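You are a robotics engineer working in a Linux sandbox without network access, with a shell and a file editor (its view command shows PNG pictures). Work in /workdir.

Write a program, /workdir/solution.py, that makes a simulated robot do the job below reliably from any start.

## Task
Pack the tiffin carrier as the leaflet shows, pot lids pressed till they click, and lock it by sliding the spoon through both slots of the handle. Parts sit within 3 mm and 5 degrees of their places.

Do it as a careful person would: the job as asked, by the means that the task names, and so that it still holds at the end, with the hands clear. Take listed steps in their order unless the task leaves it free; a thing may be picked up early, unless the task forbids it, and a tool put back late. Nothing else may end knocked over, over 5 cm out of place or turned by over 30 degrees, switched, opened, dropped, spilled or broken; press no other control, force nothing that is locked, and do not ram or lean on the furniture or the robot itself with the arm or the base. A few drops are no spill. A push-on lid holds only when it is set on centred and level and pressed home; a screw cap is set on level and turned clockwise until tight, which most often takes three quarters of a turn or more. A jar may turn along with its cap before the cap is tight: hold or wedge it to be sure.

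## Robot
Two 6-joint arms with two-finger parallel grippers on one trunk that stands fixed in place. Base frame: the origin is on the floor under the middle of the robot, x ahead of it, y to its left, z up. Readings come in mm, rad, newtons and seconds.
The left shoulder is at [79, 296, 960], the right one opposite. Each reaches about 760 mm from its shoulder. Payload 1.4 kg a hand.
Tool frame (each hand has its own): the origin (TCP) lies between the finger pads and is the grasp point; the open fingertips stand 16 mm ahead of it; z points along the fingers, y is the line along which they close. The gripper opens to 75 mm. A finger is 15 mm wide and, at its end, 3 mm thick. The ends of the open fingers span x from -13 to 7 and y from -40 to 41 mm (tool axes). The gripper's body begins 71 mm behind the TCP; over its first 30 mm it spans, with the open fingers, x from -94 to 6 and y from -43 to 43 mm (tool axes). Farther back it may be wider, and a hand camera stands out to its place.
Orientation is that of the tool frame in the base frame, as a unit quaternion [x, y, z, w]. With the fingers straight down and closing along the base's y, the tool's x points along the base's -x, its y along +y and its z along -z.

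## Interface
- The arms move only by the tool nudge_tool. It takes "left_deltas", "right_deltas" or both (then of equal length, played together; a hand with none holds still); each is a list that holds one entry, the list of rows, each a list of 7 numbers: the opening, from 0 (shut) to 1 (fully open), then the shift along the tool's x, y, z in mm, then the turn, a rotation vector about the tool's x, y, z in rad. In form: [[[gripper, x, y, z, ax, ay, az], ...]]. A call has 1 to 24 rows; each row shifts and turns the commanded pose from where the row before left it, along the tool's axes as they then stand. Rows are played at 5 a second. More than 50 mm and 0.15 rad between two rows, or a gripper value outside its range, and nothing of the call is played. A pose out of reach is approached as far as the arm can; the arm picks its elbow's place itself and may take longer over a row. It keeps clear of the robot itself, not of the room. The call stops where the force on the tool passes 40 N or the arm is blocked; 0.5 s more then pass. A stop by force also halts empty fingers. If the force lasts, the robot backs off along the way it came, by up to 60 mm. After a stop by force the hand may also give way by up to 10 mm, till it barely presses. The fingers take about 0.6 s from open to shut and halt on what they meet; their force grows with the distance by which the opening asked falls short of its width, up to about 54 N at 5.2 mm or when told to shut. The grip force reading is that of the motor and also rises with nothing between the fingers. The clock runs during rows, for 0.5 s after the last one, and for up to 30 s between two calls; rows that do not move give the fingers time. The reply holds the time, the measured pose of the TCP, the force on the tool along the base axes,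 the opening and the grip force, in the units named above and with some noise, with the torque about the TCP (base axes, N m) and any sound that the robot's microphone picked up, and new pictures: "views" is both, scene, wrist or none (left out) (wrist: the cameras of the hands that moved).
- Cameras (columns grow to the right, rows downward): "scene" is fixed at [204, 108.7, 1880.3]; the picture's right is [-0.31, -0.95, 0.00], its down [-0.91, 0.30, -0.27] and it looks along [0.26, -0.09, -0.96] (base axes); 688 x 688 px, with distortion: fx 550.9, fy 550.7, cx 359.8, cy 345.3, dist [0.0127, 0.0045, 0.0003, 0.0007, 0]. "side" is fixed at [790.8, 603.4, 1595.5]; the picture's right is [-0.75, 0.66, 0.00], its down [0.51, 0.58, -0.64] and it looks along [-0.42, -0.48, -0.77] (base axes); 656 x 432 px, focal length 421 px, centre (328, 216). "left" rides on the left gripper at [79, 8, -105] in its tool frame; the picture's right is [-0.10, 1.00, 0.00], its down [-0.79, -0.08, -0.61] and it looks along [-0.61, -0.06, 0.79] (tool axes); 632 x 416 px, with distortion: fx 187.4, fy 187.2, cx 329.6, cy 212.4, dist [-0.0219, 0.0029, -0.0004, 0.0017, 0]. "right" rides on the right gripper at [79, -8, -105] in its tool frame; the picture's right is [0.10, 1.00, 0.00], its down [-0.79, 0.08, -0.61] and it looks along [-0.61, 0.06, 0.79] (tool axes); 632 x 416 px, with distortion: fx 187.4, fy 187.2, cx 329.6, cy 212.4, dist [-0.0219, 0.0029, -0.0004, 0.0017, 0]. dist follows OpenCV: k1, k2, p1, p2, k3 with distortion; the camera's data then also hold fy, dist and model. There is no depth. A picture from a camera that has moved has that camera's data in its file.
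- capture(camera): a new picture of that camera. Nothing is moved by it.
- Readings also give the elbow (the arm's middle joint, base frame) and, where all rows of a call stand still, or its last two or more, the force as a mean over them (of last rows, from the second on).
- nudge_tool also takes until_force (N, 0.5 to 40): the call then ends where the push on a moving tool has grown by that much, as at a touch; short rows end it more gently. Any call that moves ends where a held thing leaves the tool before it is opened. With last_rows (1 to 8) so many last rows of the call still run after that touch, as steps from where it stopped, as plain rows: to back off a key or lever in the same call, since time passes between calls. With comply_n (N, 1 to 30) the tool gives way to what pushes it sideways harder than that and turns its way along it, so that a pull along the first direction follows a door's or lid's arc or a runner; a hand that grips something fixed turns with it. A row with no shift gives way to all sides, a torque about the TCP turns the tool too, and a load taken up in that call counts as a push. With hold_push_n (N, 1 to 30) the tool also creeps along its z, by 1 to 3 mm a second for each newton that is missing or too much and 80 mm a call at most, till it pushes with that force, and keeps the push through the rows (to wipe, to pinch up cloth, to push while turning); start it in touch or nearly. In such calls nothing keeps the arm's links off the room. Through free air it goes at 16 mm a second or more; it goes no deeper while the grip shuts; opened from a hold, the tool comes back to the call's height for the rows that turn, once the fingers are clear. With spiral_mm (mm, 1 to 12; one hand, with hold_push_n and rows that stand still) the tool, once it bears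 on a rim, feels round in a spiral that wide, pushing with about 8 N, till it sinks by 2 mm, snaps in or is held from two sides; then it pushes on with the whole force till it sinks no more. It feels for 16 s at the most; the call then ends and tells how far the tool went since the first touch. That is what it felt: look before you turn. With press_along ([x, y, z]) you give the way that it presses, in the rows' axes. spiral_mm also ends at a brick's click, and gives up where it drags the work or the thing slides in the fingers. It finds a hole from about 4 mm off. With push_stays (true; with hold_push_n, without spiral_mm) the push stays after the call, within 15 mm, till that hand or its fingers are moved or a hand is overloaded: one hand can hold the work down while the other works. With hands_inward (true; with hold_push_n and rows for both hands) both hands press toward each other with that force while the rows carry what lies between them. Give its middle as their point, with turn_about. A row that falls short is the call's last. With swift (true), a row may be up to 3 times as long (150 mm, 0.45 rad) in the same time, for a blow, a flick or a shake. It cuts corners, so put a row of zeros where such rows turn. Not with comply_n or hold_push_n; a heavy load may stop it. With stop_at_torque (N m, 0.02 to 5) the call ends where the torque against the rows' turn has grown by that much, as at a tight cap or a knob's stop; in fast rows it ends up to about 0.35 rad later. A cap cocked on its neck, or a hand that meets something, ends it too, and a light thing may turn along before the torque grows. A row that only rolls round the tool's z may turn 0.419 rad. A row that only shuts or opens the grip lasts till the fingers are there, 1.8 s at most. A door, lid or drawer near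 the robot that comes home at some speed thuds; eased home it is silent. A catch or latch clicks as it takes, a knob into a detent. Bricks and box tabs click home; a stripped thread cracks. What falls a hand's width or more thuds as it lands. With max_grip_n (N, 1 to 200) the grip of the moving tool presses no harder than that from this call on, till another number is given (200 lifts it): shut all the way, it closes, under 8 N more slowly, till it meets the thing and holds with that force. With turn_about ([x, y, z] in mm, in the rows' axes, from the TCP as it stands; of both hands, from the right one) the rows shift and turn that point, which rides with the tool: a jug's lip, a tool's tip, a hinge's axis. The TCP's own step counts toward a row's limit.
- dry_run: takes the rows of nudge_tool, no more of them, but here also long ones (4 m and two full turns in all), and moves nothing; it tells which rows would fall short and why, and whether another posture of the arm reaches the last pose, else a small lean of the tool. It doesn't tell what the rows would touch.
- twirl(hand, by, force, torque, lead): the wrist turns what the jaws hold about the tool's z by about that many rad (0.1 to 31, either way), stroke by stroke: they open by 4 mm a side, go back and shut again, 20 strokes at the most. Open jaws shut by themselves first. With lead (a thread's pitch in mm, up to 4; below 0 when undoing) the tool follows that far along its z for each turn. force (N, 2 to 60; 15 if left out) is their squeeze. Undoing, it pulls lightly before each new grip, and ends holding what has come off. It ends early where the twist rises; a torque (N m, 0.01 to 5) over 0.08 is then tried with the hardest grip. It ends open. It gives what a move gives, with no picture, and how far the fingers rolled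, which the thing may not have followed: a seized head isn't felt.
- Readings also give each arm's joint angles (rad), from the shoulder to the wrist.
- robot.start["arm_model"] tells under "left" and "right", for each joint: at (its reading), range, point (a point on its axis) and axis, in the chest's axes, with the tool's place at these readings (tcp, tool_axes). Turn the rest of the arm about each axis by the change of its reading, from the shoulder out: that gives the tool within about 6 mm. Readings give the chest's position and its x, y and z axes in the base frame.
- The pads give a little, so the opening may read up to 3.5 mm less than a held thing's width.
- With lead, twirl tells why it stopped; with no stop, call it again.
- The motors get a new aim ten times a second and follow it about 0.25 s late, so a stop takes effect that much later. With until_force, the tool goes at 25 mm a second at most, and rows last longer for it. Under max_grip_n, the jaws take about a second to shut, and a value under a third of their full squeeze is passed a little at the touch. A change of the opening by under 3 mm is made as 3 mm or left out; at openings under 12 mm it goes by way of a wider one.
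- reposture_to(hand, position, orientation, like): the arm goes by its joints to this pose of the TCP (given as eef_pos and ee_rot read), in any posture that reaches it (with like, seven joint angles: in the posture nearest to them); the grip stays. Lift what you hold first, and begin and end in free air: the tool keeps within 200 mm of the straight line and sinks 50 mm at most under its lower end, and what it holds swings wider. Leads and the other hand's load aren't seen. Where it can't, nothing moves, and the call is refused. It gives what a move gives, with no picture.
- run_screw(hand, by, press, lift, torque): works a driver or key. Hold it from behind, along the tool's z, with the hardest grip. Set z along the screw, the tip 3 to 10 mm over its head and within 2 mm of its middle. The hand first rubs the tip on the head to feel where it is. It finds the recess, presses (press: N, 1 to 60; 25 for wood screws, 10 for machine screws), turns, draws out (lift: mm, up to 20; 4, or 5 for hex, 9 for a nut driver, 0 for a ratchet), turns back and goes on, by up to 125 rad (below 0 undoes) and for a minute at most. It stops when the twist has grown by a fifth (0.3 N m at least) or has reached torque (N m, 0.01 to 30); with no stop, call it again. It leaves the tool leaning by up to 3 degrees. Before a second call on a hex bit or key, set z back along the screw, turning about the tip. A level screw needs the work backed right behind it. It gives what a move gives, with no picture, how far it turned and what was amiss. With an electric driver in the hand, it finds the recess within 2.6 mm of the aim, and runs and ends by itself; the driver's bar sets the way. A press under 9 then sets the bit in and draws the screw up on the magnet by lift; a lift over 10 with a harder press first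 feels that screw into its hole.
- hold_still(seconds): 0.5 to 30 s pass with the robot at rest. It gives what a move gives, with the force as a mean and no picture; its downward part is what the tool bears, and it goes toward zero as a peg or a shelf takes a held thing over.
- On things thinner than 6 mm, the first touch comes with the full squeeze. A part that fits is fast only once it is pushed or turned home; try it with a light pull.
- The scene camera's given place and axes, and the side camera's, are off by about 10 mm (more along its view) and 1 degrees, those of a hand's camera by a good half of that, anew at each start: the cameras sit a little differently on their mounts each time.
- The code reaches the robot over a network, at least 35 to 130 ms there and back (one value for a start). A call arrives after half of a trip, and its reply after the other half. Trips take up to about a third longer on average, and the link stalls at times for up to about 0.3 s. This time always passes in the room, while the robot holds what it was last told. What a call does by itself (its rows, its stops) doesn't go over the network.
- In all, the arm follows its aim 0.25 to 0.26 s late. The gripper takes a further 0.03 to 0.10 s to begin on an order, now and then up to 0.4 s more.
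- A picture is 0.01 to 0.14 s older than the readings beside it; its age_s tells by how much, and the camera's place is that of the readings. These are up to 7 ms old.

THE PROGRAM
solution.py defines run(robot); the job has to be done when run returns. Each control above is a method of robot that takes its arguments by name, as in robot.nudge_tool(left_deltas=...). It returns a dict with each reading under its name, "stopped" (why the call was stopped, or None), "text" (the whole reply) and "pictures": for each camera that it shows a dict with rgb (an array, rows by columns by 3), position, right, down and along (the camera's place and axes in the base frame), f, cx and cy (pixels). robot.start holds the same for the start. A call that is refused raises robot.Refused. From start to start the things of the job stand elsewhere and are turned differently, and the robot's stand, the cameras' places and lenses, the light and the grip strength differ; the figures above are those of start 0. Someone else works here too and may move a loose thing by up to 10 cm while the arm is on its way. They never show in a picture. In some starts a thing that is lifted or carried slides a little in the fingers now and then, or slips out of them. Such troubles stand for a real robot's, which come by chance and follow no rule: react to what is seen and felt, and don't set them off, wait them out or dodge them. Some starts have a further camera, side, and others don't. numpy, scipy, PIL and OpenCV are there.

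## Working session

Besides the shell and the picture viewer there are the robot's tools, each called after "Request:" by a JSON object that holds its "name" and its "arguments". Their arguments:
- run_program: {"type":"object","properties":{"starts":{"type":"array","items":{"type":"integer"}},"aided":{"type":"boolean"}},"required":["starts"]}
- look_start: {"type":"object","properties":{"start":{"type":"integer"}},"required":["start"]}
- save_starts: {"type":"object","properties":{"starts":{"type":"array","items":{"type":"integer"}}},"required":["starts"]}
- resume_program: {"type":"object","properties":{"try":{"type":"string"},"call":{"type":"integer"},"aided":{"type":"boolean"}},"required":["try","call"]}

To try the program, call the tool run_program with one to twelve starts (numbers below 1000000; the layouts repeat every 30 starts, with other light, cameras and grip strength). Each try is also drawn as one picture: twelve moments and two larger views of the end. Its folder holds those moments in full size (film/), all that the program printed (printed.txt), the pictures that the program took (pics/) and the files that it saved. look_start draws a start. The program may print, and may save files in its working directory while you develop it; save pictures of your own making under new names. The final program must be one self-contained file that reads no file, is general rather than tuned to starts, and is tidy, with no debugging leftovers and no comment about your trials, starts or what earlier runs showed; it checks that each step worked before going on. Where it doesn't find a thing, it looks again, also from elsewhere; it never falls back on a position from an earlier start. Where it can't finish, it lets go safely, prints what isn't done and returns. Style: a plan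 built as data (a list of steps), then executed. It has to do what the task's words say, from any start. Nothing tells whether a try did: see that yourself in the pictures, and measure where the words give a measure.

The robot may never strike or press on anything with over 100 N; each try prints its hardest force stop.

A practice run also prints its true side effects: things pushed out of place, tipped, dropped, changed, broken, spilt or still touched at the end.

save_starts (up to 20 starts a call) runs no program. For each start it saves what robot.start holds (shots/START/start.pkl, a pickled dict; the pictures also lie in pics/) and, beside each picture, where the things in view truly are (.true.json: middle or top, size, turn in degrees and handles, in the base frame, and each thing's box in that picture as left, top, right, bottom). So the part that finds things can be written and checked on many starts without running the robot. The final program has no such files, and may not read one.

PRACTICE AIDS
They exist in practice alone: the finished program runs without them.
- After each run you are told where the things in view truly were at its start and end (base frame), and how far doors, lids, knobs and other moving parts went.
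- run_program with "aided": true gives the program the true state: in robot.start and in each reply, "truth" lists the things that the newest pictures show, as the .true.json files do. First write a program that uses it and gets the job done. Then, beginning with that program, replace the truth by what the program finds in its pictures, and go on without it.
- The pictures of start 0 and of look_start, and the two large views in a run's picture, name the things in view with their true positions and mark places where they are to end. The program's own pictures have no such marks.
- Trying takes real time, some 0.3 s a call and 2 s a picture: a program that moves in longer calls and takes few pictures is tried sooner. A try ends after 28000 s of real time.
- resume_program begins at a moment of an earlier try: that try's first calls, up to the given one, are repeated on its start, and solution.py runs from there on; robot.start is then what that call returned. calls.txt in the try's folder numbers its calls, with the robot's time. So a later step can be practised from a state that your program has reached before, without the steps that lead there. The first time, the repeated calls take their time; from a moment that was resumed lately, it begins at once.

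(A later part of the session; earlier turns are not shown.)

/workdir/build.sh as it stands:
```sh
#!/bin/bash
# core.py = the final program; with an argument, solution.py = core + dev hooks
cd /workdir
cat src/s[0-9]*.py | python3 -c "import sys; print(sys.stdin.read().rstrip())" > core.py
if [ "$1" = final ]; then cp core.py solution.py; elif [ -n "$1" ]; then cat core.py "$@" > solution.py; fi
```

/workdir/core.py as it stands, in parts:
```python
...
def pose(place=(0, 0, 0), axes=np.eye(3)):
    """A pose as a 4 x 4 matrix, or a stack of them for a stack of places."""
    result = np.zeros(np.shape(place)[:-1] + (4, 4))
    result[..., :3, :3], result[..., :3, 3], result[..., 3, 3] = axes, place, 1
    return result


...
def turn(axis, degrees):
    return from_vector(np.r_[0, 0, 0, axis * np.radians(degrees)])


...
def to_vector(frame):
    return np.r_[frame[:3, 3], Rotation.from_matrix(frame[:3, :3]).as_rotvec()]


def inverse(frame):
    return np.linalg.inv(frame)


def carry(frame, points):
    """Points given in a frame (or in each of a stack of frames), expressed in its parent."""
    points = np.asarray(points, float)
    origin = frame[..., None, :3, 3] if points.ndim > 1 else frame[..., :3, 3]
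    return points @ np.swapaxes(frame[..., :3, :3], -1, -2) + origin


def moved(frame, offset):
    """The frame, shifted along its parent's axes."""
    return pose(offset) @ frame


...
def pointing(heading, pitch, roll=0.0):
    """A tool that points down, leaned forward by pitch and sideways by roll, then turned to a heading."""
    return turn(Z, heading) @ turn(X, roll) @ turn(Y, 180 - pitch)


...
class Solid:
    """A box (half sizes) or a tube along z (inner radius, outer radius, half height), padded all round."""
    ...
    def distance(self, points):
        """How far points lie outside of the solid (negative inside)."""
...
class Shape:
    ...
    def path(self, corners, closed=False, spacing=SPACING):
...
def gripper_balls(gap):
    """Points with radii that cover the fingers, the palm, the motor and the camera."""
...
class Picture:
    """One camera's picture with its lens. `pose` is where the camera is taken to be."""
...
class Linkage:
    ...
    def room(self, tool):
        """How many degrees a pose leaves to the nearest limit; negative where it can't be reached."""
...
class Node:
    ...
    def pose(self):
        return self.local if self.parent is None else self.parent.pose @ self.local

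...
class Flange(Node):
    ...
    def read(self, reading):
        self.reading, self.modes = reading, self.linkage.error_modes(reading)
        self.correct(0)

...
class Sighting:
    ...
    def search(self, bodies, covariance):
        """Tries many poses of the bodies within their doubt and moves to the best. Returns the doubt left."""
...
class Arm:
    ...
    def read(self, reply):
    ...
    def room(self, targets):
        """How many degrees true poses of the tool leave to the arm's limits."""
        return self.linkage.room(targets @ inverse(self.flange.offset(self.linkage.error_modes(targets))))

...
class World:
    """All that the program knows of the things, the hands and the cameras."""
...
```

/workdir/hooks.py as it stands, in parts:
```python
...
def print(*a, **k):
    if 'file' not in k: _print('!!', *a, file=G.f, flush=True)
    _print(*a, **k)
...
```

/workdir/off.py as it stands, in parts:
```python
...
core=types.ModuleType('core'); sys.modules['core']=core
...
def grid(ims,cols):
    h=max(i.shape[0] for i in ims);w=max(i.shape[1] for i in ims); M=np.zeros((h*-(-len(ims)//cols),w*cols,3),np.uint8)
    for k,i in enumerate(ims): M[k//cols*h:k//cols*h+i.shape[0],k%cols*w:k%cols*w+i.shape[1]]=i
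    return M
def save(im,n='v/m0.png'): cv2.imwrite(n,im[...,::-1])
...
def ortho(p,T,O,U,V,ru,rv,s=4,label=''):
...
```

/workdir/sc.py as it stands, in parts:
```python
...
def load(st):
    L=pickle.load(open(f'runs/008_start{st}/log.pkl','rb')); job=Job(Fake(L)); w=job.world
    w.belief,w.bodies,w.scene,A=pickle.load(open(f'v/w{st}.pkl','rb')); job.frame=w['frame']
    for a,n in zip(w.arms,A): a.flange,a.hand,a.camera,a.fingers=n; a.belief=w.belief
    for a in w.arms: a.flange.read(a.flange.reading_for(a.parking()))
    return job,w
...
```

View /workdir/v/leaflet.png

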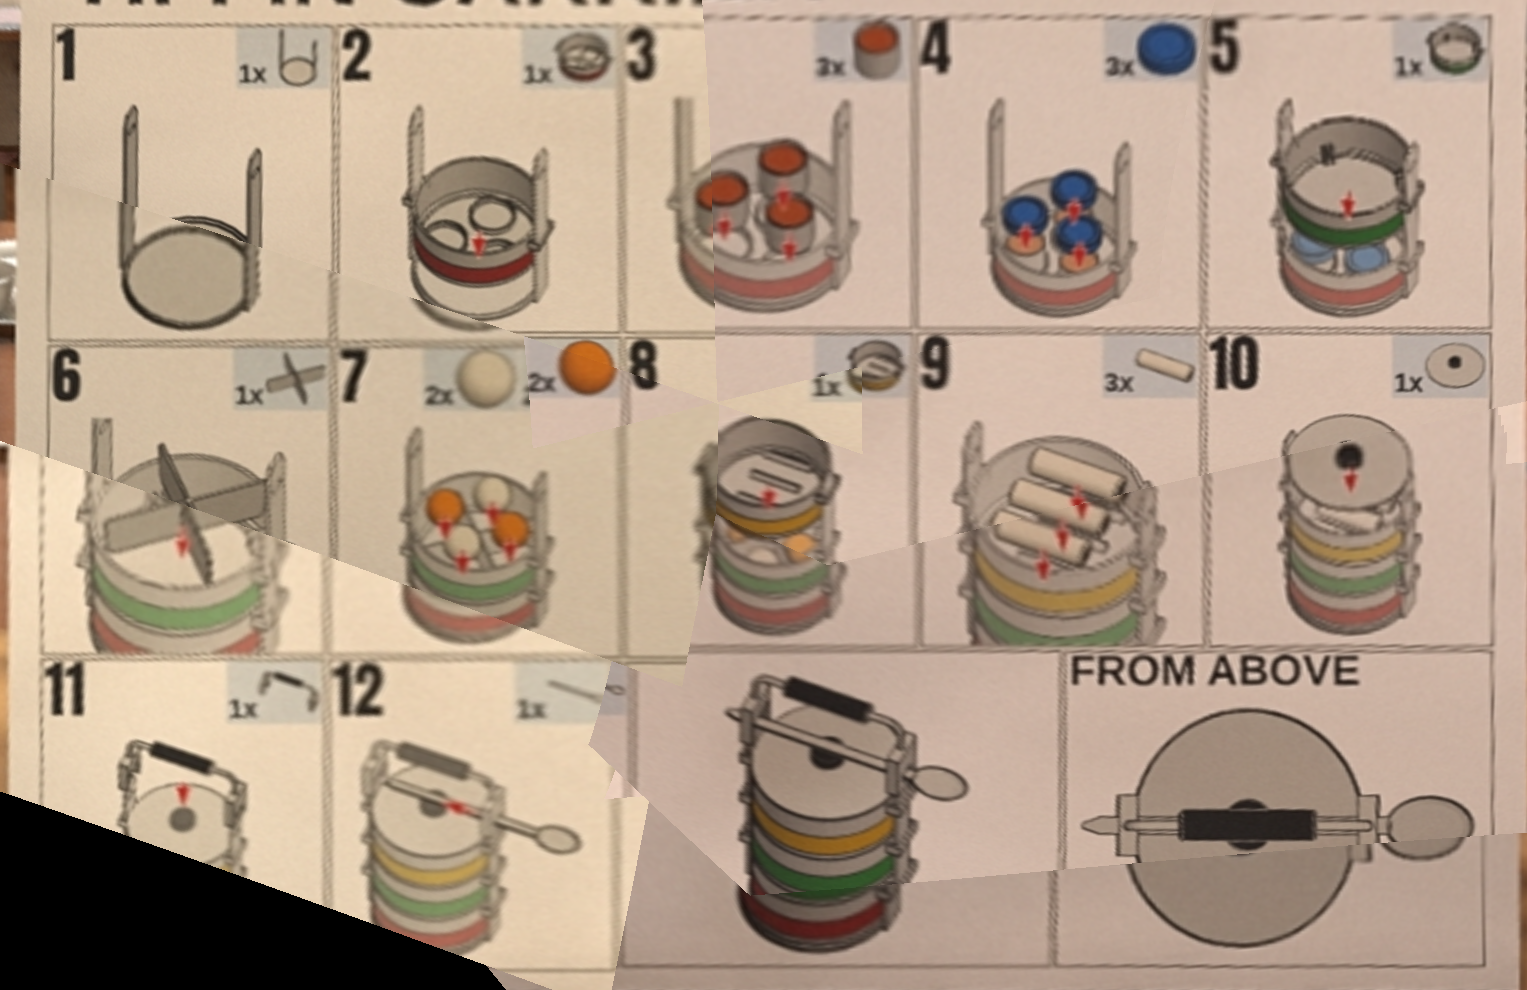

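```bash
cd /workdir && export OMP_NUM_THREADS=1 && python3 - <<'E'
from off import *
s=pickle.load(open('shots/0/start.pkl','rb'))
ims=[]
for cam in 'scene','side':
    p=Picture(s['pictures'][cam]); p.rgb=np.ascontiguousarray(np.asarray(s['pictures'][cam]['rgb'])[...,:3])
    g=(255*(p.rgb/255.)**0.6).astype(np.uint8); p.rgb=g
    ims.append(ortho(p,np.eye(4),(0,0,893),-Y,X,(-450,450),(-100,260),s=1.4,label=cam))
save(grid(ims,1))
print(s['arm_model']['right'])
E
```

```text
!! {'at': [-0.37298, 0.10105, 0.0, 1.62298, 1.41878, 1.58092, -0.37053], 'range': [[-2.58309, 3.01942], [-1.53589, 2.05949], [0.0, 0.0], [0.03491, 3.05433], [-1.53589, 1.53589], [0.03491, 3.10669], [-2.05949, 2.05949]], 'point': [[60.0, -300.0, -40.9], [78.6, -307.3, 0.0], [78.6, -307.3, 0.0], [103.4, -317.0, 262.7], [337.4, -408.5, 284.6], [374.1, -422.9, 210.5], [337.2, -408.8, 175.3]], 'axis': [[0.0, 0.0, 1.0], [0.3643, 0.9313, 0.0], [0.0, 0.0, 0.0], [0.3643, 0.9313, 0.0], [0.3643, 0.9313, 0.0], [-0.9313, 0.3643, 0.0012], [-0.0048, -0.0091, -0.9999]], 'slides': [False, False, False, False, False, False, False], 'tcp': [292.5, -409.9, 44.5], 'tool_axes': [[-1.0, 0.0024, 0.0048], [0.0024, 1.0, -0.0091], [-0.0048, -0.0091, -0.9999]]}
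{'at': [-0.37298, 0.10105, 0.0, 1.62298, 1.41878, 1.58092, -0.37053], 'range': [[-2.58309, 3.01942], [-1.53589, 2.05949], [0.0, 0.0], [0.03491, 3.05433], [-1.53589, 1.53589], [0.03491, 3.10669], [-2.05949, 2.05949]], 'point': [[60.0, -300.0, -40.9], [78.6, -307.3, 0.0], [78.6, -307.3, 0.0], [103.4, -317.0, 262.7], [337.4, -408.5, 284.6], [374.1, -422.9, 210.5], [337.2, -408.8, 175.3]], 'axis': [[0.0, 0.0, 1.0], [0.3643, 0.9313, 0.0], [0.0, 0.0, 0.0], [0.3643, 0.9313, 0.0], [0.3643, 0.9313, 0.0], [-0.9313, 0.3643, 0.0012], [-0.0048, -0.0091, -0.9999]], 'slides': [False, False, False, False, False, False, False], 'tcp': [292.5, -409.9, 44.5], 'tool_axes': [[-1.0, 0.0024, 0.0048], [0.0024, 1.0, -0.0091], [-0.0048, -0.0091, -0.9999]]}
```

View /workdir/v/m0.png

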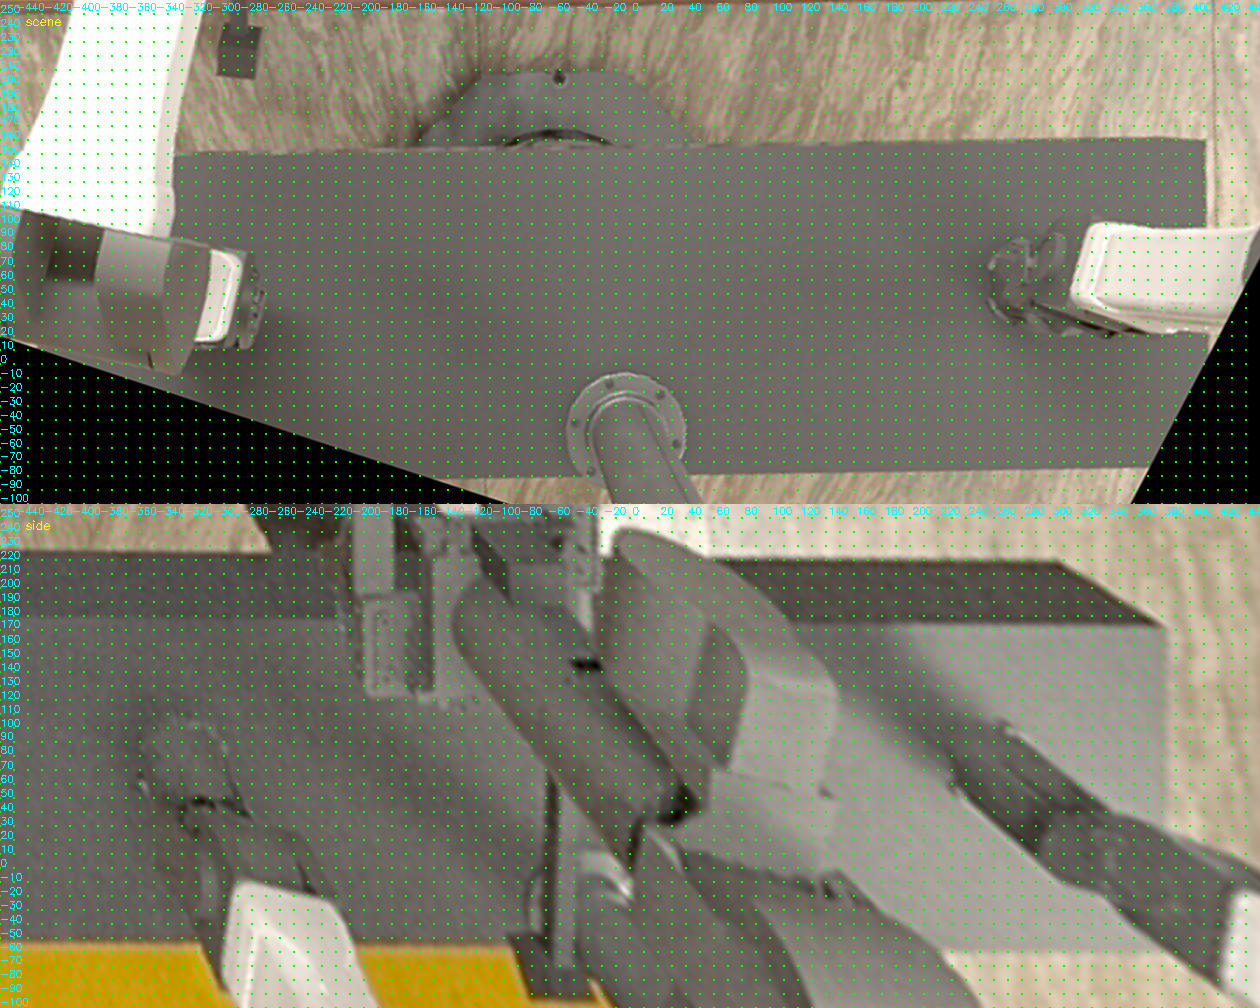

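```bash
cd /workdir && export OMP_NUM_THREADS=1 && ./build.sh && cat > x_dry.py <<'E'

import pickle
def run(robot):
    w = World(robot); out = []; rng = np.random.default_rng(1)
    for n in range(900):
        arm = w.arms[n % 2]
        while True:
            ang = rng.uniform(-100, 60) * arm.sign; r = rng.uniform(170, 340)
            place = np.r_[arm.linkage.base[:2] + r * turn(Z, ang)[:2, 0], rng.uniform(765, 1020)]
            T = pose(place) @ pointing(ang + rng.uniform(-60, 60), rng.uniform(0, 55), rng.uniform(-10, 10))
            out_ = moved(T, turn(Z, ang)[:3, 0] * 110)
            if place[0] > 130 and arm.linkage.room(T) > 3 and arm.linkage.room(out_) > 3: break
        safe = pose((*(arm.linkage.base[:2] + 400 * turn(Z, ang * 0.6)[:2, 0]), 960)) @ pointing(ang * 0.6, 25)
        P = [arm.command, safe, out_, T]
        rows = [[1.0, *to_vector(inverse(a) @ b).tolist()] for a, b in zip(P, P[1:])]
        try: r = robot.dry_run(**{arm.side + "_deltas": [rows]})
        except Exception as e: print(e); break
        out.append((arm.side, T, r["text"]))
    pickle.dump(out, open("dry.pkl", "wb")); print(out[0][2][:600])
E
cat core.py x_dry.py > solution.py
```

```text
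(no output)
```

Request:
{"name": "run_program", "arguments": {"starts": [0], "aided": true}}

```text
start 0: the program ran to its end; ended at 90 s after 900 calls; force stops 0; side effects: none; picture: runs/019_start0/film.png
truly, at the start (base frame, mm): red tin middle [420.0, 445.0, 787.0], turned -90.0 degrees; chutney pot middle [370.0, -65.0, 776.0], turned 0.0 degrees; chutney pot middle [370.0, -135.0, 776.0], turned -90.0 degrees; chutney pot middle [370.0, -205.0, 776.0], turned -90.0 degrees; pitha roll middle [343.0, -290.0, 769.0], turned -90.0 degrees; cross divider middle [550.0, -90.0, 777.0], turned 0.0 degrees; orange laddoo middle [520.0, -217.0, 777.0], turned 0.0 degrees; white coconut laddoo middle [520.0, -287.0, 777.0], turned 0.0 degrees; green tin middle [580.0, 445.0, 787.0], turned -90.0 degrees; orange laddoo middle [590.0, -217.0, 777.0], turned 0.0 degrees; pitha roll middle [395.0, -290.0, 769.0], turned -90.0 degrees; pitha roll middle [447.0, -290.0, 769.0], turned -90.0 degrees; white coconut laddoo middle [590.0, -287.0, 777.0], turned 0.0 degrees; carrier lid middle [553.0, 308.0, 791.0], turned 0.0 degrees; carrier handle middle [410.0, 100.0, 798.0], turned -90.0 degrees; locking spoon middle [325.0, 78.0, 775.0], turned -90.0 degrees
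truly, at the end (base frame, mm): red tin middle [420.0, 445.0, 787.0], turned -90.0 degrees; chutney pot middle [370.0, -65.0, 776.0], turned 0.0 degrees; chutney pot middle [370.0, -135.0, 776.0], turned -90.0 degrees; chutney pot middle [370.0, -205.0, 776.0], turned -90.0 degrees; pitha roll middle [343.0, -290.0, 769.0], turned -90.0 degrees; cross divider middle [550.0, -90.0, 777.0], turned 0.0 degrees; orange laddoo middle [520.0, -217.0, 777.0], turned 0.0 degrees; white coconut laddoo middle [520.0, -287.0, 777.0], turned 0.0 degrees; green tin middle [580.0, 445.0, 787.0], turned -90.0 degrees; orange laddoo middle [590.0, -217.0, 777.0], turned 0.0 degrees; pitha roll middle [395.0, -290.0, 769.0], turned -90.0 degrees; pitha roll middle [447.0, -290.0, 769.0], turned -90.0 degrees; white coconut laddoo middle [590.0, -287.0, 777.0], turned 0.0 degrees; carrier lid middle [553.0, 308.0, 791.0], turned 0.0 degrees; carrier handle middle [410.0, 100.0, 798.0], turned -90.0 degrees; locking spoon middle [325.0, 78.0, 775.0], turned -90.0 degrees
every row is in reach
```

```bash
cd /workdir && export OMP_NUM_THREADS=1 && python3 - <<'E'
from off import *
import collections,re
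D=pickle.load(open('runs/019_start0/dry.pkl','rb'))
print=core._print
C=collections.Counter(re.sub(r'[\d.]+ (mm|rad)','N',t)[:160] for _,_,t in D)
for k,n in C.most_common(12): print(n,k)
rows=[]
for side,T,t in D:
    s=1 if side=='left' else -1
    bad='body' in t
    if 'row 1' in t or 'row 2' in t: continue
    if not bad and 'every row' not in t: continue
    cam=carry(T,np.array([90,0,-113.]))
    B=gripper_balls(75.); P=carry(T,B[:,:3])
    plate=Solid(pose((50,0,860)),False,np.array([120,420,32.]))
    col=Solid(pose((60,300*s,950)),True,np.array([0,40,60.]))
    rows.append((bad,(plate.distance(P)-B[:,3]).min(),(col.distance(P)-B[:,3]).min(),*cam*[1,s,1]))
R=np.array(rows,float); print(len(R),R[:,0].sum())
import matplotlib; matplotlib.use('Agg'); import matplotlib.pyplot as plt
f,a=plt.subplots(1,2,figsize=(13,6))
a[0].scatter(R[:,1],R[:,2],c=R[:,0],cmap='bwr',s=10); a[0].set_xlabel('plate'); a[0].set_ylabel('col'); a[0].grid()
a[1].scatter(R[:,3],R[:,5],c=R[:,0],cmap='bwr',s=10); a[1].grid()
plt.savefig('v/m0.png')
E
```

```text
799 every row is in reach
26 left hand would fall short: row 3 (row 3: the arm would meet the robot's body; short by N and N; no clear posture reaches the last pose from here; it does with 
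20 right hand would fall short: row 3 (row 3: the arm would meet the robot's body; short by N and N; no clear posture reaches the last pose from here; it does with
16 right hand would fall short: row 2, 3 (row 2: the arm would meet the robot's body; short by N and N; no clear posture reaches the last pose from here)
16 left hand would fall short: row 2, 3 (row 2: the arm would meet the robot's body; short by N and N; no clear posture reaches the last pose from here)
10 right hand would fall short: row 3 (row 3: the arm would meet the robot's body; short by N and N; no clear posture reaches the last pose from here)
9 left hand would fall short: row 3 (row 3: the arm would meet the robot's body; short by N and N; no clear posture reaches the last pose from here)
2 right hand would fall short: row 2, 3 (row 2: the arm would meet the robot's body; short by N and N; no clear posture reaches the last pose from here; it does w
2 left hand would fall short: row 2, 3 (row 2: the arm would meet the robot's body; short by N and N; no clear posture reaches the last pose from here; it does wi
864 65.0Traceback (most recent call last):
  File "<stdin>", line 19, in <module>
ModuleNotFoundError: No module named 'matplotlib'
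```

```bash
cd /workdir && export OMP_NUM_THREADS=1 && python3 - <<'E'
from off import *
import collections,re
D=pickle.load(open('runs/019_start0/dry.pkl','rb'))
print=core._print
rows=[]
for side,T,t in D:
    s=1 if side=='left' else -1
    bad='body' in t
    if 'row 1' in t or 'row 2' in t: continue
    cam=carry(T,np.array([90,0,-113.]))
    B=gripper_balls(75.); P=carry(T,B[:,:3])
    plate=Solid(pose((50,0,860)),False,np.array([120,420,32.]))
    col=Solid(pose((60,300*s,950)),True,np.array([0,40,60.]))
    m=re.search(r'short by ([\d.]+)',t)
    rows.append((bad,(plate.distance(P)-B[:,3]).min(),(col.distance(P)-B[:,3]).min(),*cam*[1,s,1],float(m[1]) if m else 0))
R=np.array(rows,float)
b=R[R[:,0]>0]; g=R[R[:,0]==0]
print('bad, largest clearances'); print(b[np.argsort(-np.minimum(b[:,1],b[:,2]))][:22])
print('good, least clearances'); print(g[np.argsort(np.minimum(g[:,1],g[:,2]))][:22])
E
```

```text
bad, largest clearances
[[   1.     1.6  138.9  158.7  153.3  794.4   28. ]
 [   1.    11.3    1.1  117.2  336.9  941.7   14. ]
 [   1.     0.9   29.9  153.6  324.9  927.     6. ]
 [   1.     0.8  128.5  160.5  444.2  814.2    5. ]
 [   1.    -5.5   77.8  173.   201.9  806.7   16. ]
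 [   1.   -11.2   67.    48.3  433.5  947.3   11. ]
 [   1.   -12.6   74.6  147.3  166.6  805.3   43. ]
 [   1.   -12.9   86.4  198.   280.1  835.4    9. ]
 [   1.   -13.4  135.2  243.8  215.7  909.3   11. ]
 [   1.   -13.5  171.1  260.9  172.5  882.1   14. ]
 [   1.    34.5  -15.    98.4  335.  1005.2    9. ]
 [   1.   -16.9  149.5  120.    97.   794.3   83. ]
 [   1.   -17.2  141.6  188.4  135.7  912.7   18. ]
 [   1.   -17.9   74.2  179.1  334.3  833.5   14. ]
 [   1.   -18.6  140.   175.1  125.5  821.3    7. ]
 [   1.   -19.2   98.   172.8  179.6  899.8   14. ]
 [   1.   -19.6   66.8  192.4  287.7  877.1   18. ]
 [   1.   -19.7   77.7   84.2  157.4  924.1   11. ]
 [   1.   -19.8   68.8  197.8  337.9  812.    20. ]
 [   1.   -20.    14.1   83.   222.2  952.3    3. ]
 [   1.   -20.7   68.8  176.3  285.9  833.1   14. ]
 [   1.   -21.1   74.3  175.9  366.9  851.9    3. ]]
good, least clearances
[[  0.  -42.3  89.3  71.  144.8 876.7   0. ]
 [  0.  -41.   26.9 129.7 360.9 878.    0. ]
 [  0.  -39.1  63.3 131.5 191.7 879.9   0. ]
 [  0.  -37.1  42.  147.5 364.2 881.9   0. ]
 [  0.  -33.9  79.3 125.9 169.5 885.1   0. ]
 [  0.  -32.9  39.1 160.9 267.5 886.1   0. ]
 [  0.  -32.1  69.  132.1 414.9 882.1   0. ]
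 [  0.  -31.3 117.2 172.  153.8 906.6   0. ]
 [  0.  -30.1  11.1 123.9 255.  969.    0. ]
 [  0.  -29.7  84.2 167.3 194.5 877.3   0. ]
 [  0.  -27.   58.4 170.  359.4 881.8   0. ]
 [  0.  -23.  128.4 173.5 141.  893.8   0. ]
 [  0.  -22.4  51.2 157.  232.5 896.6   0. ]
 [  0.  -21.9  82.3 174.9 395.3 893.3   0. ]
 [  0.  -21.3  11.6 130.4 335.1 897.7   0. ]
 [  0.  -21.2  92.  216.4 267.8 904.5   0. ]
 [  0.  -20.8  59.7 131.8 404.3 898.2   0. ]
 [  0.  -20.4 100.5  68.2 132.7 973.1   0. ]
 [  0.  -20.4  64.2 176.6 343.1 855.2   0. ]
 [  0.  -19.1  96.7 162.  427.9 886.6   0. ]
 [  0.  -18.9  99.3 160.  167.1 900.1   0. ]
 [  0.  -18.9   2.4 129.2 295.6 900.1   0. ]]
```

```bash
cd /workdir && cat > lagstat.py <<'E'
import re,sys,numpy as np
np.set_printoptions(precision=1,suppress=True,linewidth=200)
out=[]
for f in sys.argv[1:]:
    L=open(f).read().splitlines(); cur=[]; prev=None; step=''
    for i,l in enumerate(L):
        if l.startswith('STEP'): step=l.split(' call')[0]
        m=re.match(r'   c(\d+) ([lr])(\d+) .*?\[(.*?)\] lag \[(.*?)\] F \[(.*?)\]',l)
        if m:
            lag=np.array(m[5].split(),float); F=np.array(m[6].split(),float)
            if int(m[3])>4 or 'max_grip' in l: prev=lag; cur=[]
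            else: cur.append((lag,F,m[1]))
        elif l.startswith('   creep') and cur:
            d=max(np.linalg.norm(c[0]-prev) for c in cur); a=max(np.linalg.norm(c[0]) for c in cur); F=max(np.linalg.norm(c[1]) for c in cur)
            out.append((d,a,F,f[5:16],step,cur[-1][2],l.strip())); prev=cur[-1][0]; cur=[]
        elif l.startswith('  LOOK') and cur: prev=cur[-1][0]; cur=[]
A=np.array([o[:3] for o in out]); print(len(A),np.percentile(A,[50,90,97,99],axis=0))
for o in sorted(out,key=lambda o:-o[0])[:22]: print('%.1f %.1f %.1f'%o[:3],*o[3:])
E
python3 lagstat.py runs/018_start{2,5,7}/log.txt; awk '/^STEP 19/,0' runs/018_start5/log.txt | cut -c1-210 | sed -n '30,125p'
```

```text
510 [[ 2.   2.5  3. ]
 [ 4.1  4.8  5.8]
 [ 6.3  6.6  7.1]
 [ 9.4 13.2  7.8]]
14.8 14.7 4.5 018_start5/ STEP 0 frame 25 creep -> [0.7 -1.3 0.7] [-0.0 -0.3 -0.5]
14.2 15.0 6.0 018_start7/ STEP 0 frame 18 creep -> [0.3 -0.3 0.1] [-0.0 -0.4 -0.5]
14.0 5.4 2.0 018_start5/ STEP 19 carrier lid 138 creep -> [3.2 -0.3 3.1] [-0.1 -1.0 -0.0] SHORT
13.5 13.0 13.3 018_start2/ STEP 13 white laddoo 380 creep -> [-3.3 -0.8 -39.9] [-0.7 1.0 0.7] SHORT
10.9 10.7 7.1 018_start7/ STEP 6 pot lid 1047 creep -> [-1.3 -0.4 1.8] [-0.1 0.3 0.0]
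9.4 9.3 7.8 018_start7/ STEP 7 pot lid 1238 creep -> [0.1 1.0 1.3] [0.0 0.1 -0.2]
9.3 9.2 3.0 018_start5/ STEP 19 carrier lid 135 creep -> [-1.8 0.8 -1.5] [-0.1 0.6 0.1]
8.8 8.7 6.0 018_start7/ STEP 5 pot lid 576 creep -> [-0.8 1.9 -1.6] [-0.0 0.6 -0.1]
8.4 2.1 5.7 018_start7/ STEP 5 pot lid 579 creep -> [1.3 -0.8 1.2] [-0.2 -0.6 -0.1]
8.4 7.6 5.5 018_start7/ STEP 6 pot lid 1091 creep -> [-0.2 0.4 0.3] [-0.0 -0.2 0.2]
7.4 8.2 5.5 018_start5/ STEP 21 spoon 186 creep -> [-0.6 -2.2 -0.4] [-0.0 0.3 0.1]
6.8 4.7 5.9 018_start7/ STEP 4 pot 343 creep -> [-0.2 2.0 0.9] [-0.4 -0.2 -0.0]
6.7 5.9 7.1 018_start7/ STEP 7 pot lid 1282 creep -> [-0.4 -1.5 -2.9] [-0.0 0.3 -0.2]
6.6 2.6 2.0 018_start7/ STEP 5 pot lid 485 creep -> [1.4 -2.5 4.3] [0.1 -0.4 0.2] SHORT
6.5 6.5 4.2 018_start2/ STEP 10 divider 90 creep -> [-1.7 0.3 -1.6] [0.0 0.6 -0.1]
6.3 5.7 2.4 018_start5/ STEP 1 red tin 46 creep -> [4.8 -0.8 3.8] [0.5 -0.8 -0.8] SHORT
6.2 6.6 7.9 018_start7/ STEP 7 pot lid 1266 creep -> [-0.5 -0.7 0.2] [0.1 -0.0 0.2]
6.2 4.4 7.1 018_start7/ STEP 7 pot lid 1454 creep -> [-0.1 0.5 0.2] [-0.1 -0.1 0.2]
6.0 3.8 1.0 018_start7/ STEP 5 pot lid 759 creep -> [1.2 -0.9 4.4] [-0.2 -0.1 -0.2] SHORT
6.0 6.1 4.0 018_start7/ STEP 6 pot lid 1103 creep -> [-0.1 0.4 -0.8] [-0.1 0.2 -0.1]
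5.8 5.1 3.3 018_start5/ STEP 9 green tin 77 creep -> [4.1 0.8 3.8] [-0.5 -0.2 0.6] SHORT
5.2 6.7 4.0 018_start7/ STEP 5 pot lid 662 creep -> [0.2 1.5 2.1] [-0.0 -0.2 -0.5]
   creep -> [-0.2 1.1 0.9] [0.0 0.1 -0.0] 
  LOOK 36 c150 l hand[0.1 0.2 0.1 -0.1 -0.0 0.0] fg0.56  | carrier lid 447 s0.43 c1.0 d[-0.3 0.7 0.1 0.3 0.3 0.0] | frame 644 s0.42 c-1.0 d[-0.2 -0.5 -0.0 0.0 -0.0 -0.3]
  MISFIT carrier lid [0.3 0.2] [0.2 0.2 -0.0 0.2 0.1 -20.3]
  FRAME [495.0 -36.6 759.1 -0.1 0.1 -6.2] | red tin [0.3 -1.0 3.7 0.0 -0.2 2.5] T[497 -51 791 y-94 t0] | green tin [0.3 0.1 54.9 0.4 1.6 -178.5] T[497 -51 842 y-94 t1] | yellow tin [0.2 -0.7 104.8 -0.0 1.5 -178
STEP 20 handle call 150 real 498 cpu 37 {'nud': (116, 397), 'cap': (34, 65)}
 WAY handle left cost 2.4 drop 0 from [407.4 -34.6 759. ] pick h-91 p10 r75 put h-96 p10 r75 grip [ 5.4 -3.  71.7]
   c151 l15 t202.7 r7.6 [350.1 -30.5 845.9] lag [-1.0 0.6 1.4] F [-0 0 1] g39.3/0    
   c152 l1 t203.4 r3.0 [350.1 -30.5 846.2] lag [-1.0 0.6 1.1] F [-0 0 1] g29.3/0    {'max_grip_n': 200}
  LOOK 37 c153 l hand[-0.0 -1.2 -0.5 -0.0 0.1 -0.1] fg0.45  | leaflet 105 s0.22 c-1.0 d[0.0 -0.0 0.0 -0.0 -0.0 -0.0] | handle 509 s0.38 c0.9 d[0.1 0.1 0.0 0.1 -0.0 0.0]
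   c154 l2 t205.0 r3.0 [375.8 -30.2 838.8] lag [-0.6 -0.1 1.1] F [-2 1 2] g29.3/0    
   c155 l2 t205.9 r2.2 [402.1 -31.7 830.7] lag [-0.7 0.2 1.4] F [-1 2 2] g29.3/0    
   creep -> [-0.1 0.1 0.1] [0.1 0.0 -0.1] 
   c156 l2 t207.1 r2.8 [402.1 -32.0 831.1] lag [-0.7 0.5 0.9] F [0 -1 2] g16.9/51    {'max_grip_n': 200.0}
   c157 l4 t208.4 r3.4 [401.6 -32.0 883.3] lag [-0.1 0.3 4.2] F [1 -1 -3] g16.9/51 T[410 -49 850 y-90 t1]   
   creep -> [0.5 0.0 2.8] [-0.5 0.2 -0.5] 
   c158 l13 t211.7 r8.0 [490.3 -33.1 1058.6] lag [0.3 0.5 5.2] F [-4 2 0] g16.9/51 T[497 -50 1026 y-95 t1]   
  LOOK 38 c159 l hand[-0.1 -0.5 -0.2 0.0 -0.1 0.0] fg0.46  | frame 626 s0.37 c-1.0 d[0.2 0.2 0.0 -0.0 0.0 0.6] | handle 439 s0.40 c-1.0 d[-2.0 -0.6 -0.4 0.1 0.2 0.1]
   c160 l1 t213.2 r2.9 [489.6 -34.2 1060.8] lag [-0.2 1.3 4.1] F [-1 2 -2] g16.9/51 T[498 -50 1029 y-95 t0]   
   creep -> [-0.0 1.0 0.0] [0.0 0.0 -0.0] 
   c161 l2 t214.1 r2.3 [489.5 -32.5 1046.6] lag [-0.1 0.3 3.4] F [-0 -0 0] g16.9/51 T[496 -49 1015 y-95 t1]   
   creep -> [0.0 -0.8 -0.8] [-0.3 -0.1 0.1] 
  LOOK 39 c162 l hand[-0.1 0.1 -0.3 -0.1 -0.1 0.0] fg0.49  | frame 621 s0.40 c-1.0 d[-0.2 0.1 0.0 0.0 0.0 0.2] | handle 438 s0.42 c-1.0 d[-0.5 0.1 -0.1 0.1 0.3 0.1]
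   c163 l2 t215.7 r3.7 [489.1 -33.2 1028.7] lag [-0.1 0.6 3.8] F [-0 -0 0] g16.9/51 T[497 -50 996 y-95 t1]   
   creep -> [-0.0 0.1 0.2] [0.1 0.3 0.0] 
  LOOK 40 c164 l hand[0.1 -0.0 0.1 -0.1 0.1 0.0] fg0.47  | frame 513 s0.35 c-1.0 d[0.1 -0.2 0.0 -0.0 -0.0 -0.2] | handle 438 s0.43 c-1.0 d[0.1 0.0 0.0 0.0 0.0 -0.1]
   c165 l2 t217.3 r3.5 [489.2 -33.7 1002.0] lag [-0.2 0.9 2.6] F [1 -0 0] g16.9/51 T[497 -50 970 y-95 t1]   
   creep -> [-0.1 0.3 -1.1] [0.1 0.1 0.1] 
   c166 l1 t218.2 r2.3 [489.3 -34.0 1002.6] lag [-0.3 1.2 2.0] F [-0 0 2] g27.9/0    {'max_grip_n': 200}
   c167 l3 t219.4 r2.4 [462.3 -31.5 1010.9] lag [-2.0 0.9 2.5] F [2 -2 0] g27.9/0    
   creep -> [-1.8 0.2 -0.4] [0.3 0.2 0.1] 
  LOOK 41 c168 l hand[0.4 -0.3 0.2 -0.0 0.1 0.1] fg0.50  | frame 358 s0.35 c-1.0 d[0.5 -0.4 -0.0 -0.0 -0.1 -0.0] | handle 523 s0.46 c1.0 d[-0.1 -0.5 -0.8 0.0 0.7 0.1]
  MISFIT handle [0.5 0.8] [0.4 0.1 0.3 1.2 -0.2 -179.9]
  FRAME [495.8 -36.9 759.1 -0.1 0.1 -6.0] | green tin [-0.2 0.4 54.9 0.3 1.4 -178.8] T[497 -51 842 y-94 t1] | yellow tin [-0.2 -0.4 104.8 -0.2 1.5 -178.6]  | carrier lid [-0.3 -1.1 154.9 1.0 0.5 -18.8] T[498 -5
STEP 21 spoon call 168 real 556 cpu 40 {'nud': (129, 444), 'cap': (39, 73)}
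 WAY spoon right cost 5.4 drop 0 from [322.  -55.4 775. ] pick h89 p20 r0 put h84 p20 r0 grip [ -0.  -92.1   7.5]
   c169 l24 t225.4 r10.7 [138.5 504.7 1012.2] lag [1.4 1.0 -0.6] F [-0 -1 -2] g27.9/0    
   c170 r20 t230.0 r8.7 [320.3 -148.0 837.0] lag [-0.0 0.8 -0.1] F [-3 0 -0] g22.5/0    
   c171 r1 t230.9 r3.0 [320.8 -147.8 837.2] lag [-0.5 0.6 -0.3] F [0 -0 -0] g45.6/0    {'max_grip_n': 200}
  LOOK 42 c172 r hand[1.2 0.7 0.2 -0.1 0.2 0.3] fg0.52  | spoon 247 s0.57 c-1.0 d[0.2 1.2 0.0 -0.0 0.0 0.1]
   c173 r2 t232.4 r2.4 [320.1 -147.3 809.5] lag [0.1 0.3 -0.2] F [0 -1 2] g45.6/0    
   c174 r2 t233.3 r1.9 [321.1 -146.5 782.8] lag [-0.0 0.6 -0.6] F [-0 -0 2] g45.6/0    
   creep -> [-0.0 0.2 -0.4] [0.1 -0.1 0.0] 
   c175 r2 t234.7 r3.3 [321.0 -146.5 782.3] lag [0.1 0.6 -0.1] F [0 0 1] g32.5/51    {'max_grip_n': 200.0}
   c176 r4 t236.0 r3.1 [320.3 -147.3 835.6] lag [0.7 1.3 1.2] F [0 0 -2] g32.5/51 T[325 -73 828 y-91 t0]   
   creep -> [0.7 0.8 1.6] [0.1 -0.1 0.1] 
   c177 r11 t238.8 r7.6 [462.3 -344.1 950.1] lag [2.4 1.3 -1.1] F [-4 1 -1] g32.5/51 T[479 -269 942 y-96 t1]   
  LOOK 43 c178 r hand[0.5 -1.1 1.2 0.1 -0.1 -0.2] fg0.53  | spoon 176 s0.54 c-1.0 d[1.5 0.3 0.7 0.6 0.7 -1.1] | frame 98 s0.31 c-1.0 d[-0.1 -0.0 0.0 0.0 0.0 -0.4]
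   c179 r2 t240.5 r2.9 [463.7 -327.8 948.4] lag [1.3 0.9 -0.2] F [-2 1 -2] g32.5/51 T[479 -252 941 y-96 t0]   
   creep -> [-0.2 -0.2 0.0] [0.1 0.2 -0.4] 
  LOOK 44 c180 r hand[-0.2 0.5 0.1 -0.1 0.0 0.0] fg0.56  | spoon 177 s0.58 c-1.0 d[0.0 0.2 0.4 0.3 0.6 -0.0] | frame 11 s0.26 c-1.0 d[-0.0 -0.3 -0.0 0.0 0.0 -0.2]
   c181 r1 t241.9 r2.4 [463.6 -318.4 949.3] lag [1.4 0.9 -0.9] F [3 -1 1] g32.5/51 T[479 -243 941 y-96 t1]   
   creep -> [0.1 -0.0 -0.8] [0.0 0.0 -0.1] 
  LOOK 45 c182 r hand[-0.0 0.1 0.2 -0.1 0.0 0.0] fg0.55  | spoon 177 s0.58 c-1.0 d[0.0 -0.0 0.1 0.1 0.4 -0.0] | frame 12 s0.18 c-1.0 d[-0.2 0.3 -0.0 0.0 0.0 -0.1]
   c183 r2 t243.4 r3.0 [464.8 -307.8 947.8] lag [1.3 4.5 -0.0] F [2 -3 1] g32.5/51 T[480 -234 939 y-96 t1]   
   c184 r1 t244.2 r3.8 [464.8 -307.6 947.8] lag [1.3 6.8 0.4] F [2 -3 1] g32.5/51 T[480 -234 939 y-96 t1]   
   c185 r1 t244.9 r2.9 [464.8 -306.5 947.9] lag [1.3 8.1 0.8] F [2 -3 0] g32.5/51 T[480 -233 939 y-96 t2]   
   c186 r1 t245.7 r2.7 [465.4 -302.0 948.8] lag [0.7 5.2 0.2] F [-5 1 -2] g32.5/51 T[481 -227 942 y-96 t1]   
   creep -> [-0.6 -2.2 -0.4] [-0.0 0.3 0.1] 
  LOOK 46 c187 r hand[0.3 -0.1 0.0 -0.0 0.1 0.0] fg0.56  | spoon 169 s0.51 c-1.0 d[-0.3 0.1 -0.1 -0.4 -0.8 -0.1] | frame 23 s0.09 c-1.0 d[-0.4 0.5 0.0 0.0 0.0 0.6]
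  LOOK 47 c187 r hand[-0.0 -0.0 -0.0 0.0 0.0 0.0] fg0.56  | spoon 167 s0.54 c-1.0 d[-0.0 0.0 -0.1 -0.1 -0.4 0.0] | frame 100 s0.22 c-1.0 d[-0.3 1.0 -0.0 0.0 0.0 0.4]
   c188 r3 t247.7 r7.2 [471.4 -271.0 948.6] lag [-0.0 3.8 -0.0] F [-4 -0 -1] g32.5/51 T[485 -196 942 y-95 t1]   
   c189 r3 t248.9 r3.9 [474.9 -242.9 948.0] lag [0.8 3.6 -0.3] F [-2 -0 -1] g32.5/50 T[487 -167 942 y-94 t1]   
   c190 r1 t249.6 r2.7 [474.8 -242.1 948.0] lag [1.2 2.3 -0.7] F [-3 1 -0] g32.5/51 T[488 -167 942 y-95 t1]   
   c191 r1 t250.4 r2.3 [475.8 -243.3 947.4] lag [0.7 2.2 -0.4] F [-2 1 -0] g32.5/51 T[489 -167 941 y-95 t1]   
   creep -> [-0.4 -0.5 0.2] [-0.1 0.4 -0.2] 
  LOOK 48 c192 r hand[-0.5 0.1 0.4 0.0 -0.0 0.0] fg0.55  | spoon 143 s0.53 c-1.0 d[0.3 0.0 -0.1 -0.2 -0.5 -0.2] | frame 182 s0.30 c-1.0 d[-0.1 -0.5 -0.0 0.0 0.1 0.3]
   c193 r4 t252.2 r4.1 [482.3 -192.9 947.0] lag [-0.1 0.5 -0.2] F [-4 -1 -1] g32.5/51 T[493 -117 942 y-94 t1]   
   c194 r1 t253.0 r2.0 [481.7 -194.2 946.0] lag [-0.4 0.8 0.9] F [-3 0 -0] g32.5/51 T[493 -118 939 y-94 t1]   
   c195 r1 t253.7 r2.4 [481.4 -194.2 946.8] lag [-0.4 0.5 0.9] F [0 -0 -1] g32.5/51 T[493 -118 940 y-94 t1]   
   creep -> [-0.2 -0.4 0.4] [0.1 0.1 -0.0] 
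  LOOK 49 c196 r hand[0.2 -0.3 0.5 0.0 0.1 0.1] fg0.55  | spoon 117 s0.37 c-1.0 d[0.0 -0.0 -0.4 0.0 -0.1 -0.4] | frame 198 s0.28 c-1.0 d[0.3 -0.2 -0.0 0.0 -0.0 -0.4]
   c197 r1 t255.1 r2.4 [482.1 -181.9 948.3] lag [0.0 1.5 0.0] F [-6 -1 -2] g32.5/51 T[493 -106 943 y-94 t1]   
   c198 r1 t255.8 r1.9 [482.3 -181.8 948.7] lag [0.1 2.1 -0.9] F [-2 -0 -1] g32.5/51 T[493 -106 943 y-94 t1]   
   c199 r1 t256.6 r1.9 [482.4 -181.2 947.6] lag [0.1 2.1 -0.6] F [-3 -1 -2] g32.5/51 T[493 -105 942 y-94 t1]   
   creep -> [0.1 0.3 -0.1] [0.1 0.0 0.1] 
  LOOK 50 c200 r hand[0.3 0.1 -0.2 0.1 0.0 0.1] fg0.54  | spoon 108 s0.42 c-1.0 d[0.4 -0.2 -0.1 -0.2 -0.6 0.1] | frame 200 s0.33 c-1.0 d[0.1 -0.1 -0.1 0.0 -0.0 -0.1]
   c201 r2 t258.0 r3.3 [484.4 -165.0 947.1] lag [-0.8 2.1 -0.6] F [-4 -2 -2] g32.5/51 T[495 -89 941 y-94 t1]   
   creep -> [-0.9 0.0 0.0] [0.1 -0.2 0.1] 
  LOOK 51 c202 r hand[0.1 -0.2 -0.3 0.1 0.0 -0.1] fg0.54  | spoon 99 s0.45 c-1.0 d[-0.2 0.3 -0.4 -0.3 -0.2 0.4] | frame 212 s0.33 c-1.0 d[0.2 -0.2 -0.0 0.0 -0.0 -0.0]
   c203 r2 t259.5 r3.9 [483.8 -145.2 946.7] lag [0.8 1.7 -0.1] F [-3 -1 -1] g32.5/50 T[495 -69 941 y-95 t1]   
   creep -> [1.4 -0.4 0.4] [0.0 -0.2 -0.1] 
   c204 r1 t260.4 r2.5 [484.7 -145.0 947.1] lag [-0.1 1.4 -0.5] F [-2 -1 -1] g44.5/0    {'max_grip_n': 200}
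   c205 r3 t261.6 r2.2 [485.3 -144.1 977.9] lag [0.3 0.9 -1.1] F [-6 -1 -2] g44.5/0    
   creep -> [-0.1 -0.9 -0.8] [0.0 0.0 0.0] 
  LOOK 52 c206 r hand[0.0 -0.3 -0.2 0.1 0.0 -0.0] fg0.50  | spoon 159 s0.35 c-1.0 d[-0.0 -0.1 -0.2 1.0 -0.6 -0.1] | frame 195 s0.27 c-1.0 d[-0.0 0.1 -0.1 0.0 -0.0 -0.1]
  MISFIT spoon [1.6 0.9] [-1.3 0.1 -1.0 0.7 -0.5 -0.2]
  FRAME [495.2 -35.9 758.9 0.0 0.2 -6.0] | yellow tin [-0.5 1.1 104.8 0.1 1.6 -178.3]  | carrier lid [-0.5 0.0 154.9 1.0 0.3 -18.6] T[498 -51 926 y-12 t1] | handle [-0.8 0.7 169.9 0.5 -0.1 -179.8] T[497 -49 968
   c207 r20 t266.6 r9.7 [142.3 -504.3 1010.1] lag [0.0 1.2 -2.0] F [-1 2 -2] g44.5/0    
DONE call 207
END 207 688 46 {'nud': [158, 555.1999999999998], 'cap': [49, 87.89999999999999]} 266.6 1798285175.7891977
```

```bash
cd /workdir && export OMP_NUM_THREADS=1 && rm -rf src_old2 && cp -r src src_old2 && python3 - <<'E'
import json
d=json.load(open('shots/0/pics/000_scene.true.json')) if __import__('os').path.exists('shots/0/pics/000_scene.true.json') else None
import glob
f=glob.glob('shots/0/**/*scene*.true.json',recursive=True)[0]; d=json.load(open(f))
for t in (d if isinstance(d,list) else d.get('things',d)): print({k:v for k,v in t.items() if k!='box'})
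E
```

```text
{'name': 'red tin', 'centre': [420.0, 445.0, 787.0], 'size': [152.0, 132.0, 56.0], 'yaw': -90.0, 'tilt': 0, 'foot_top_z': [759.0, 815.0]}
{'name': 'chutney pot', 'centre': [370.0, -65.0, 776.0], 'size': [40.0, 40.0, 35.0], 'yaw': 0.0, 'tilt': 0, 'foot_top_z': [759.0, 794.0]}
{'name': 'chutney pot', 'centre': [370.0, -135.0, 776.0], 'size': [40.0, 40.0, 35.0], 'yaw': -90.0, 'tilt': 0, 'foot_top_z': [759.0, 794.0]}
{'name': 'chutney pot', 'centre': [370.0, -205.0, 776.0], 'size': [40.0, 40.0, 35.0], 'yaw': -90.0, 'tilt': 0, 'foot_top_z': [759.0, 794.0]}
{'name': 'pitha roll', 'centre': [343.0, -290.0, 769.0], 'size': [72.0, 21.0, 20.0], 'yaw': -90.0, 'tilt': 0, 'foot_top_z': [759.0, 779.0]}
{'name': 'cross divider', 'centre': [550.0, -90.0, 777.0], 'size': [87.0, 87.0, 36.0], 'yaw': 0.0, 'tilt': 0, 'foot_top_z': [759.0, 795.0]}
{'name': 'orange laddoo', 'centre': [520.0, -217.0, 777.0], 'size': [38.0, 38.0, 36.0], 'yaw': 0.0, 'tilt': 0, 'foot_top_z': [759.0, 794.0]}
{'name': 'white coconut laddoo', 'centre': [520.0, -287.0, 777.0], 'size': [38.0, 38.0, 36.0], 'yaw': 0.0, 'tilt': 0, 'foot_top_z': [759.0, 794.0]}
{'name': 'green tin', 'centre': [580.0, 445.0, 787.0], 'size': [152.0, 132.0, 56.0], 'yaw': -90.0, 'tilt': 0, 'foot_top_z': [759.0, 815.0]}
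{'name': 'orange laddoo', 'centre': [590.0, -217.0, 777.0], 'size': [38.0, 38.0, 36.0], 'yaw': 0.0, 'tilt': 0, 'foot_top_z': [759.0, 794.0]}
{'name': 'pitha roll', 'centre': [395.0, -290.0, 769.0], 'size': [72.0, 21.0, 20.0], 'yaw': -90.0, 'tilt': 0, 'foot_top_z': [759.0, 779.0]}
{'name': 'pitha roll', 'centre': [447.0, -290.0, 769.0], 'size': [72.0, 21.0, 20.0], 'yaw': -90.0, 'tilt': 0, 'foot_top_z': [759.0, 779.0]}
{'name': 'white coconut laddoo', 'centre': [590.0, -287.0, 777.0], 'size': [38.0, 38.0, 36.0], 'yaw': 0.0, 'tilt': 0, 'foot_top_z': [759.0, 794.0]}
{'name': 'carrier lid', 'centre': [553.0, 308.0, 791.0], 'size': [132.0, 132.0, 25.0], 'yaw': 0.0, 'tilt': 21, 'foot_top_z': [753.0, 830.0]}
{'name': 'carrier handle', 'centre': [410.0, 100.0, 798.0], 'size': [150.0, 35.0, 79.0], 'yaw': -90.0, 'tilt': 0, 'foot_top_z': [759.0, 838.0]}
{'name': 'locking spoon', 'centre': [325.0, 78.0, 775.0], 'size': [226.0, 34.0, 9.0], 'yaw': -90.0, 'tilt': 0, 'foot_top_z': [770.0, 779.0]}
```

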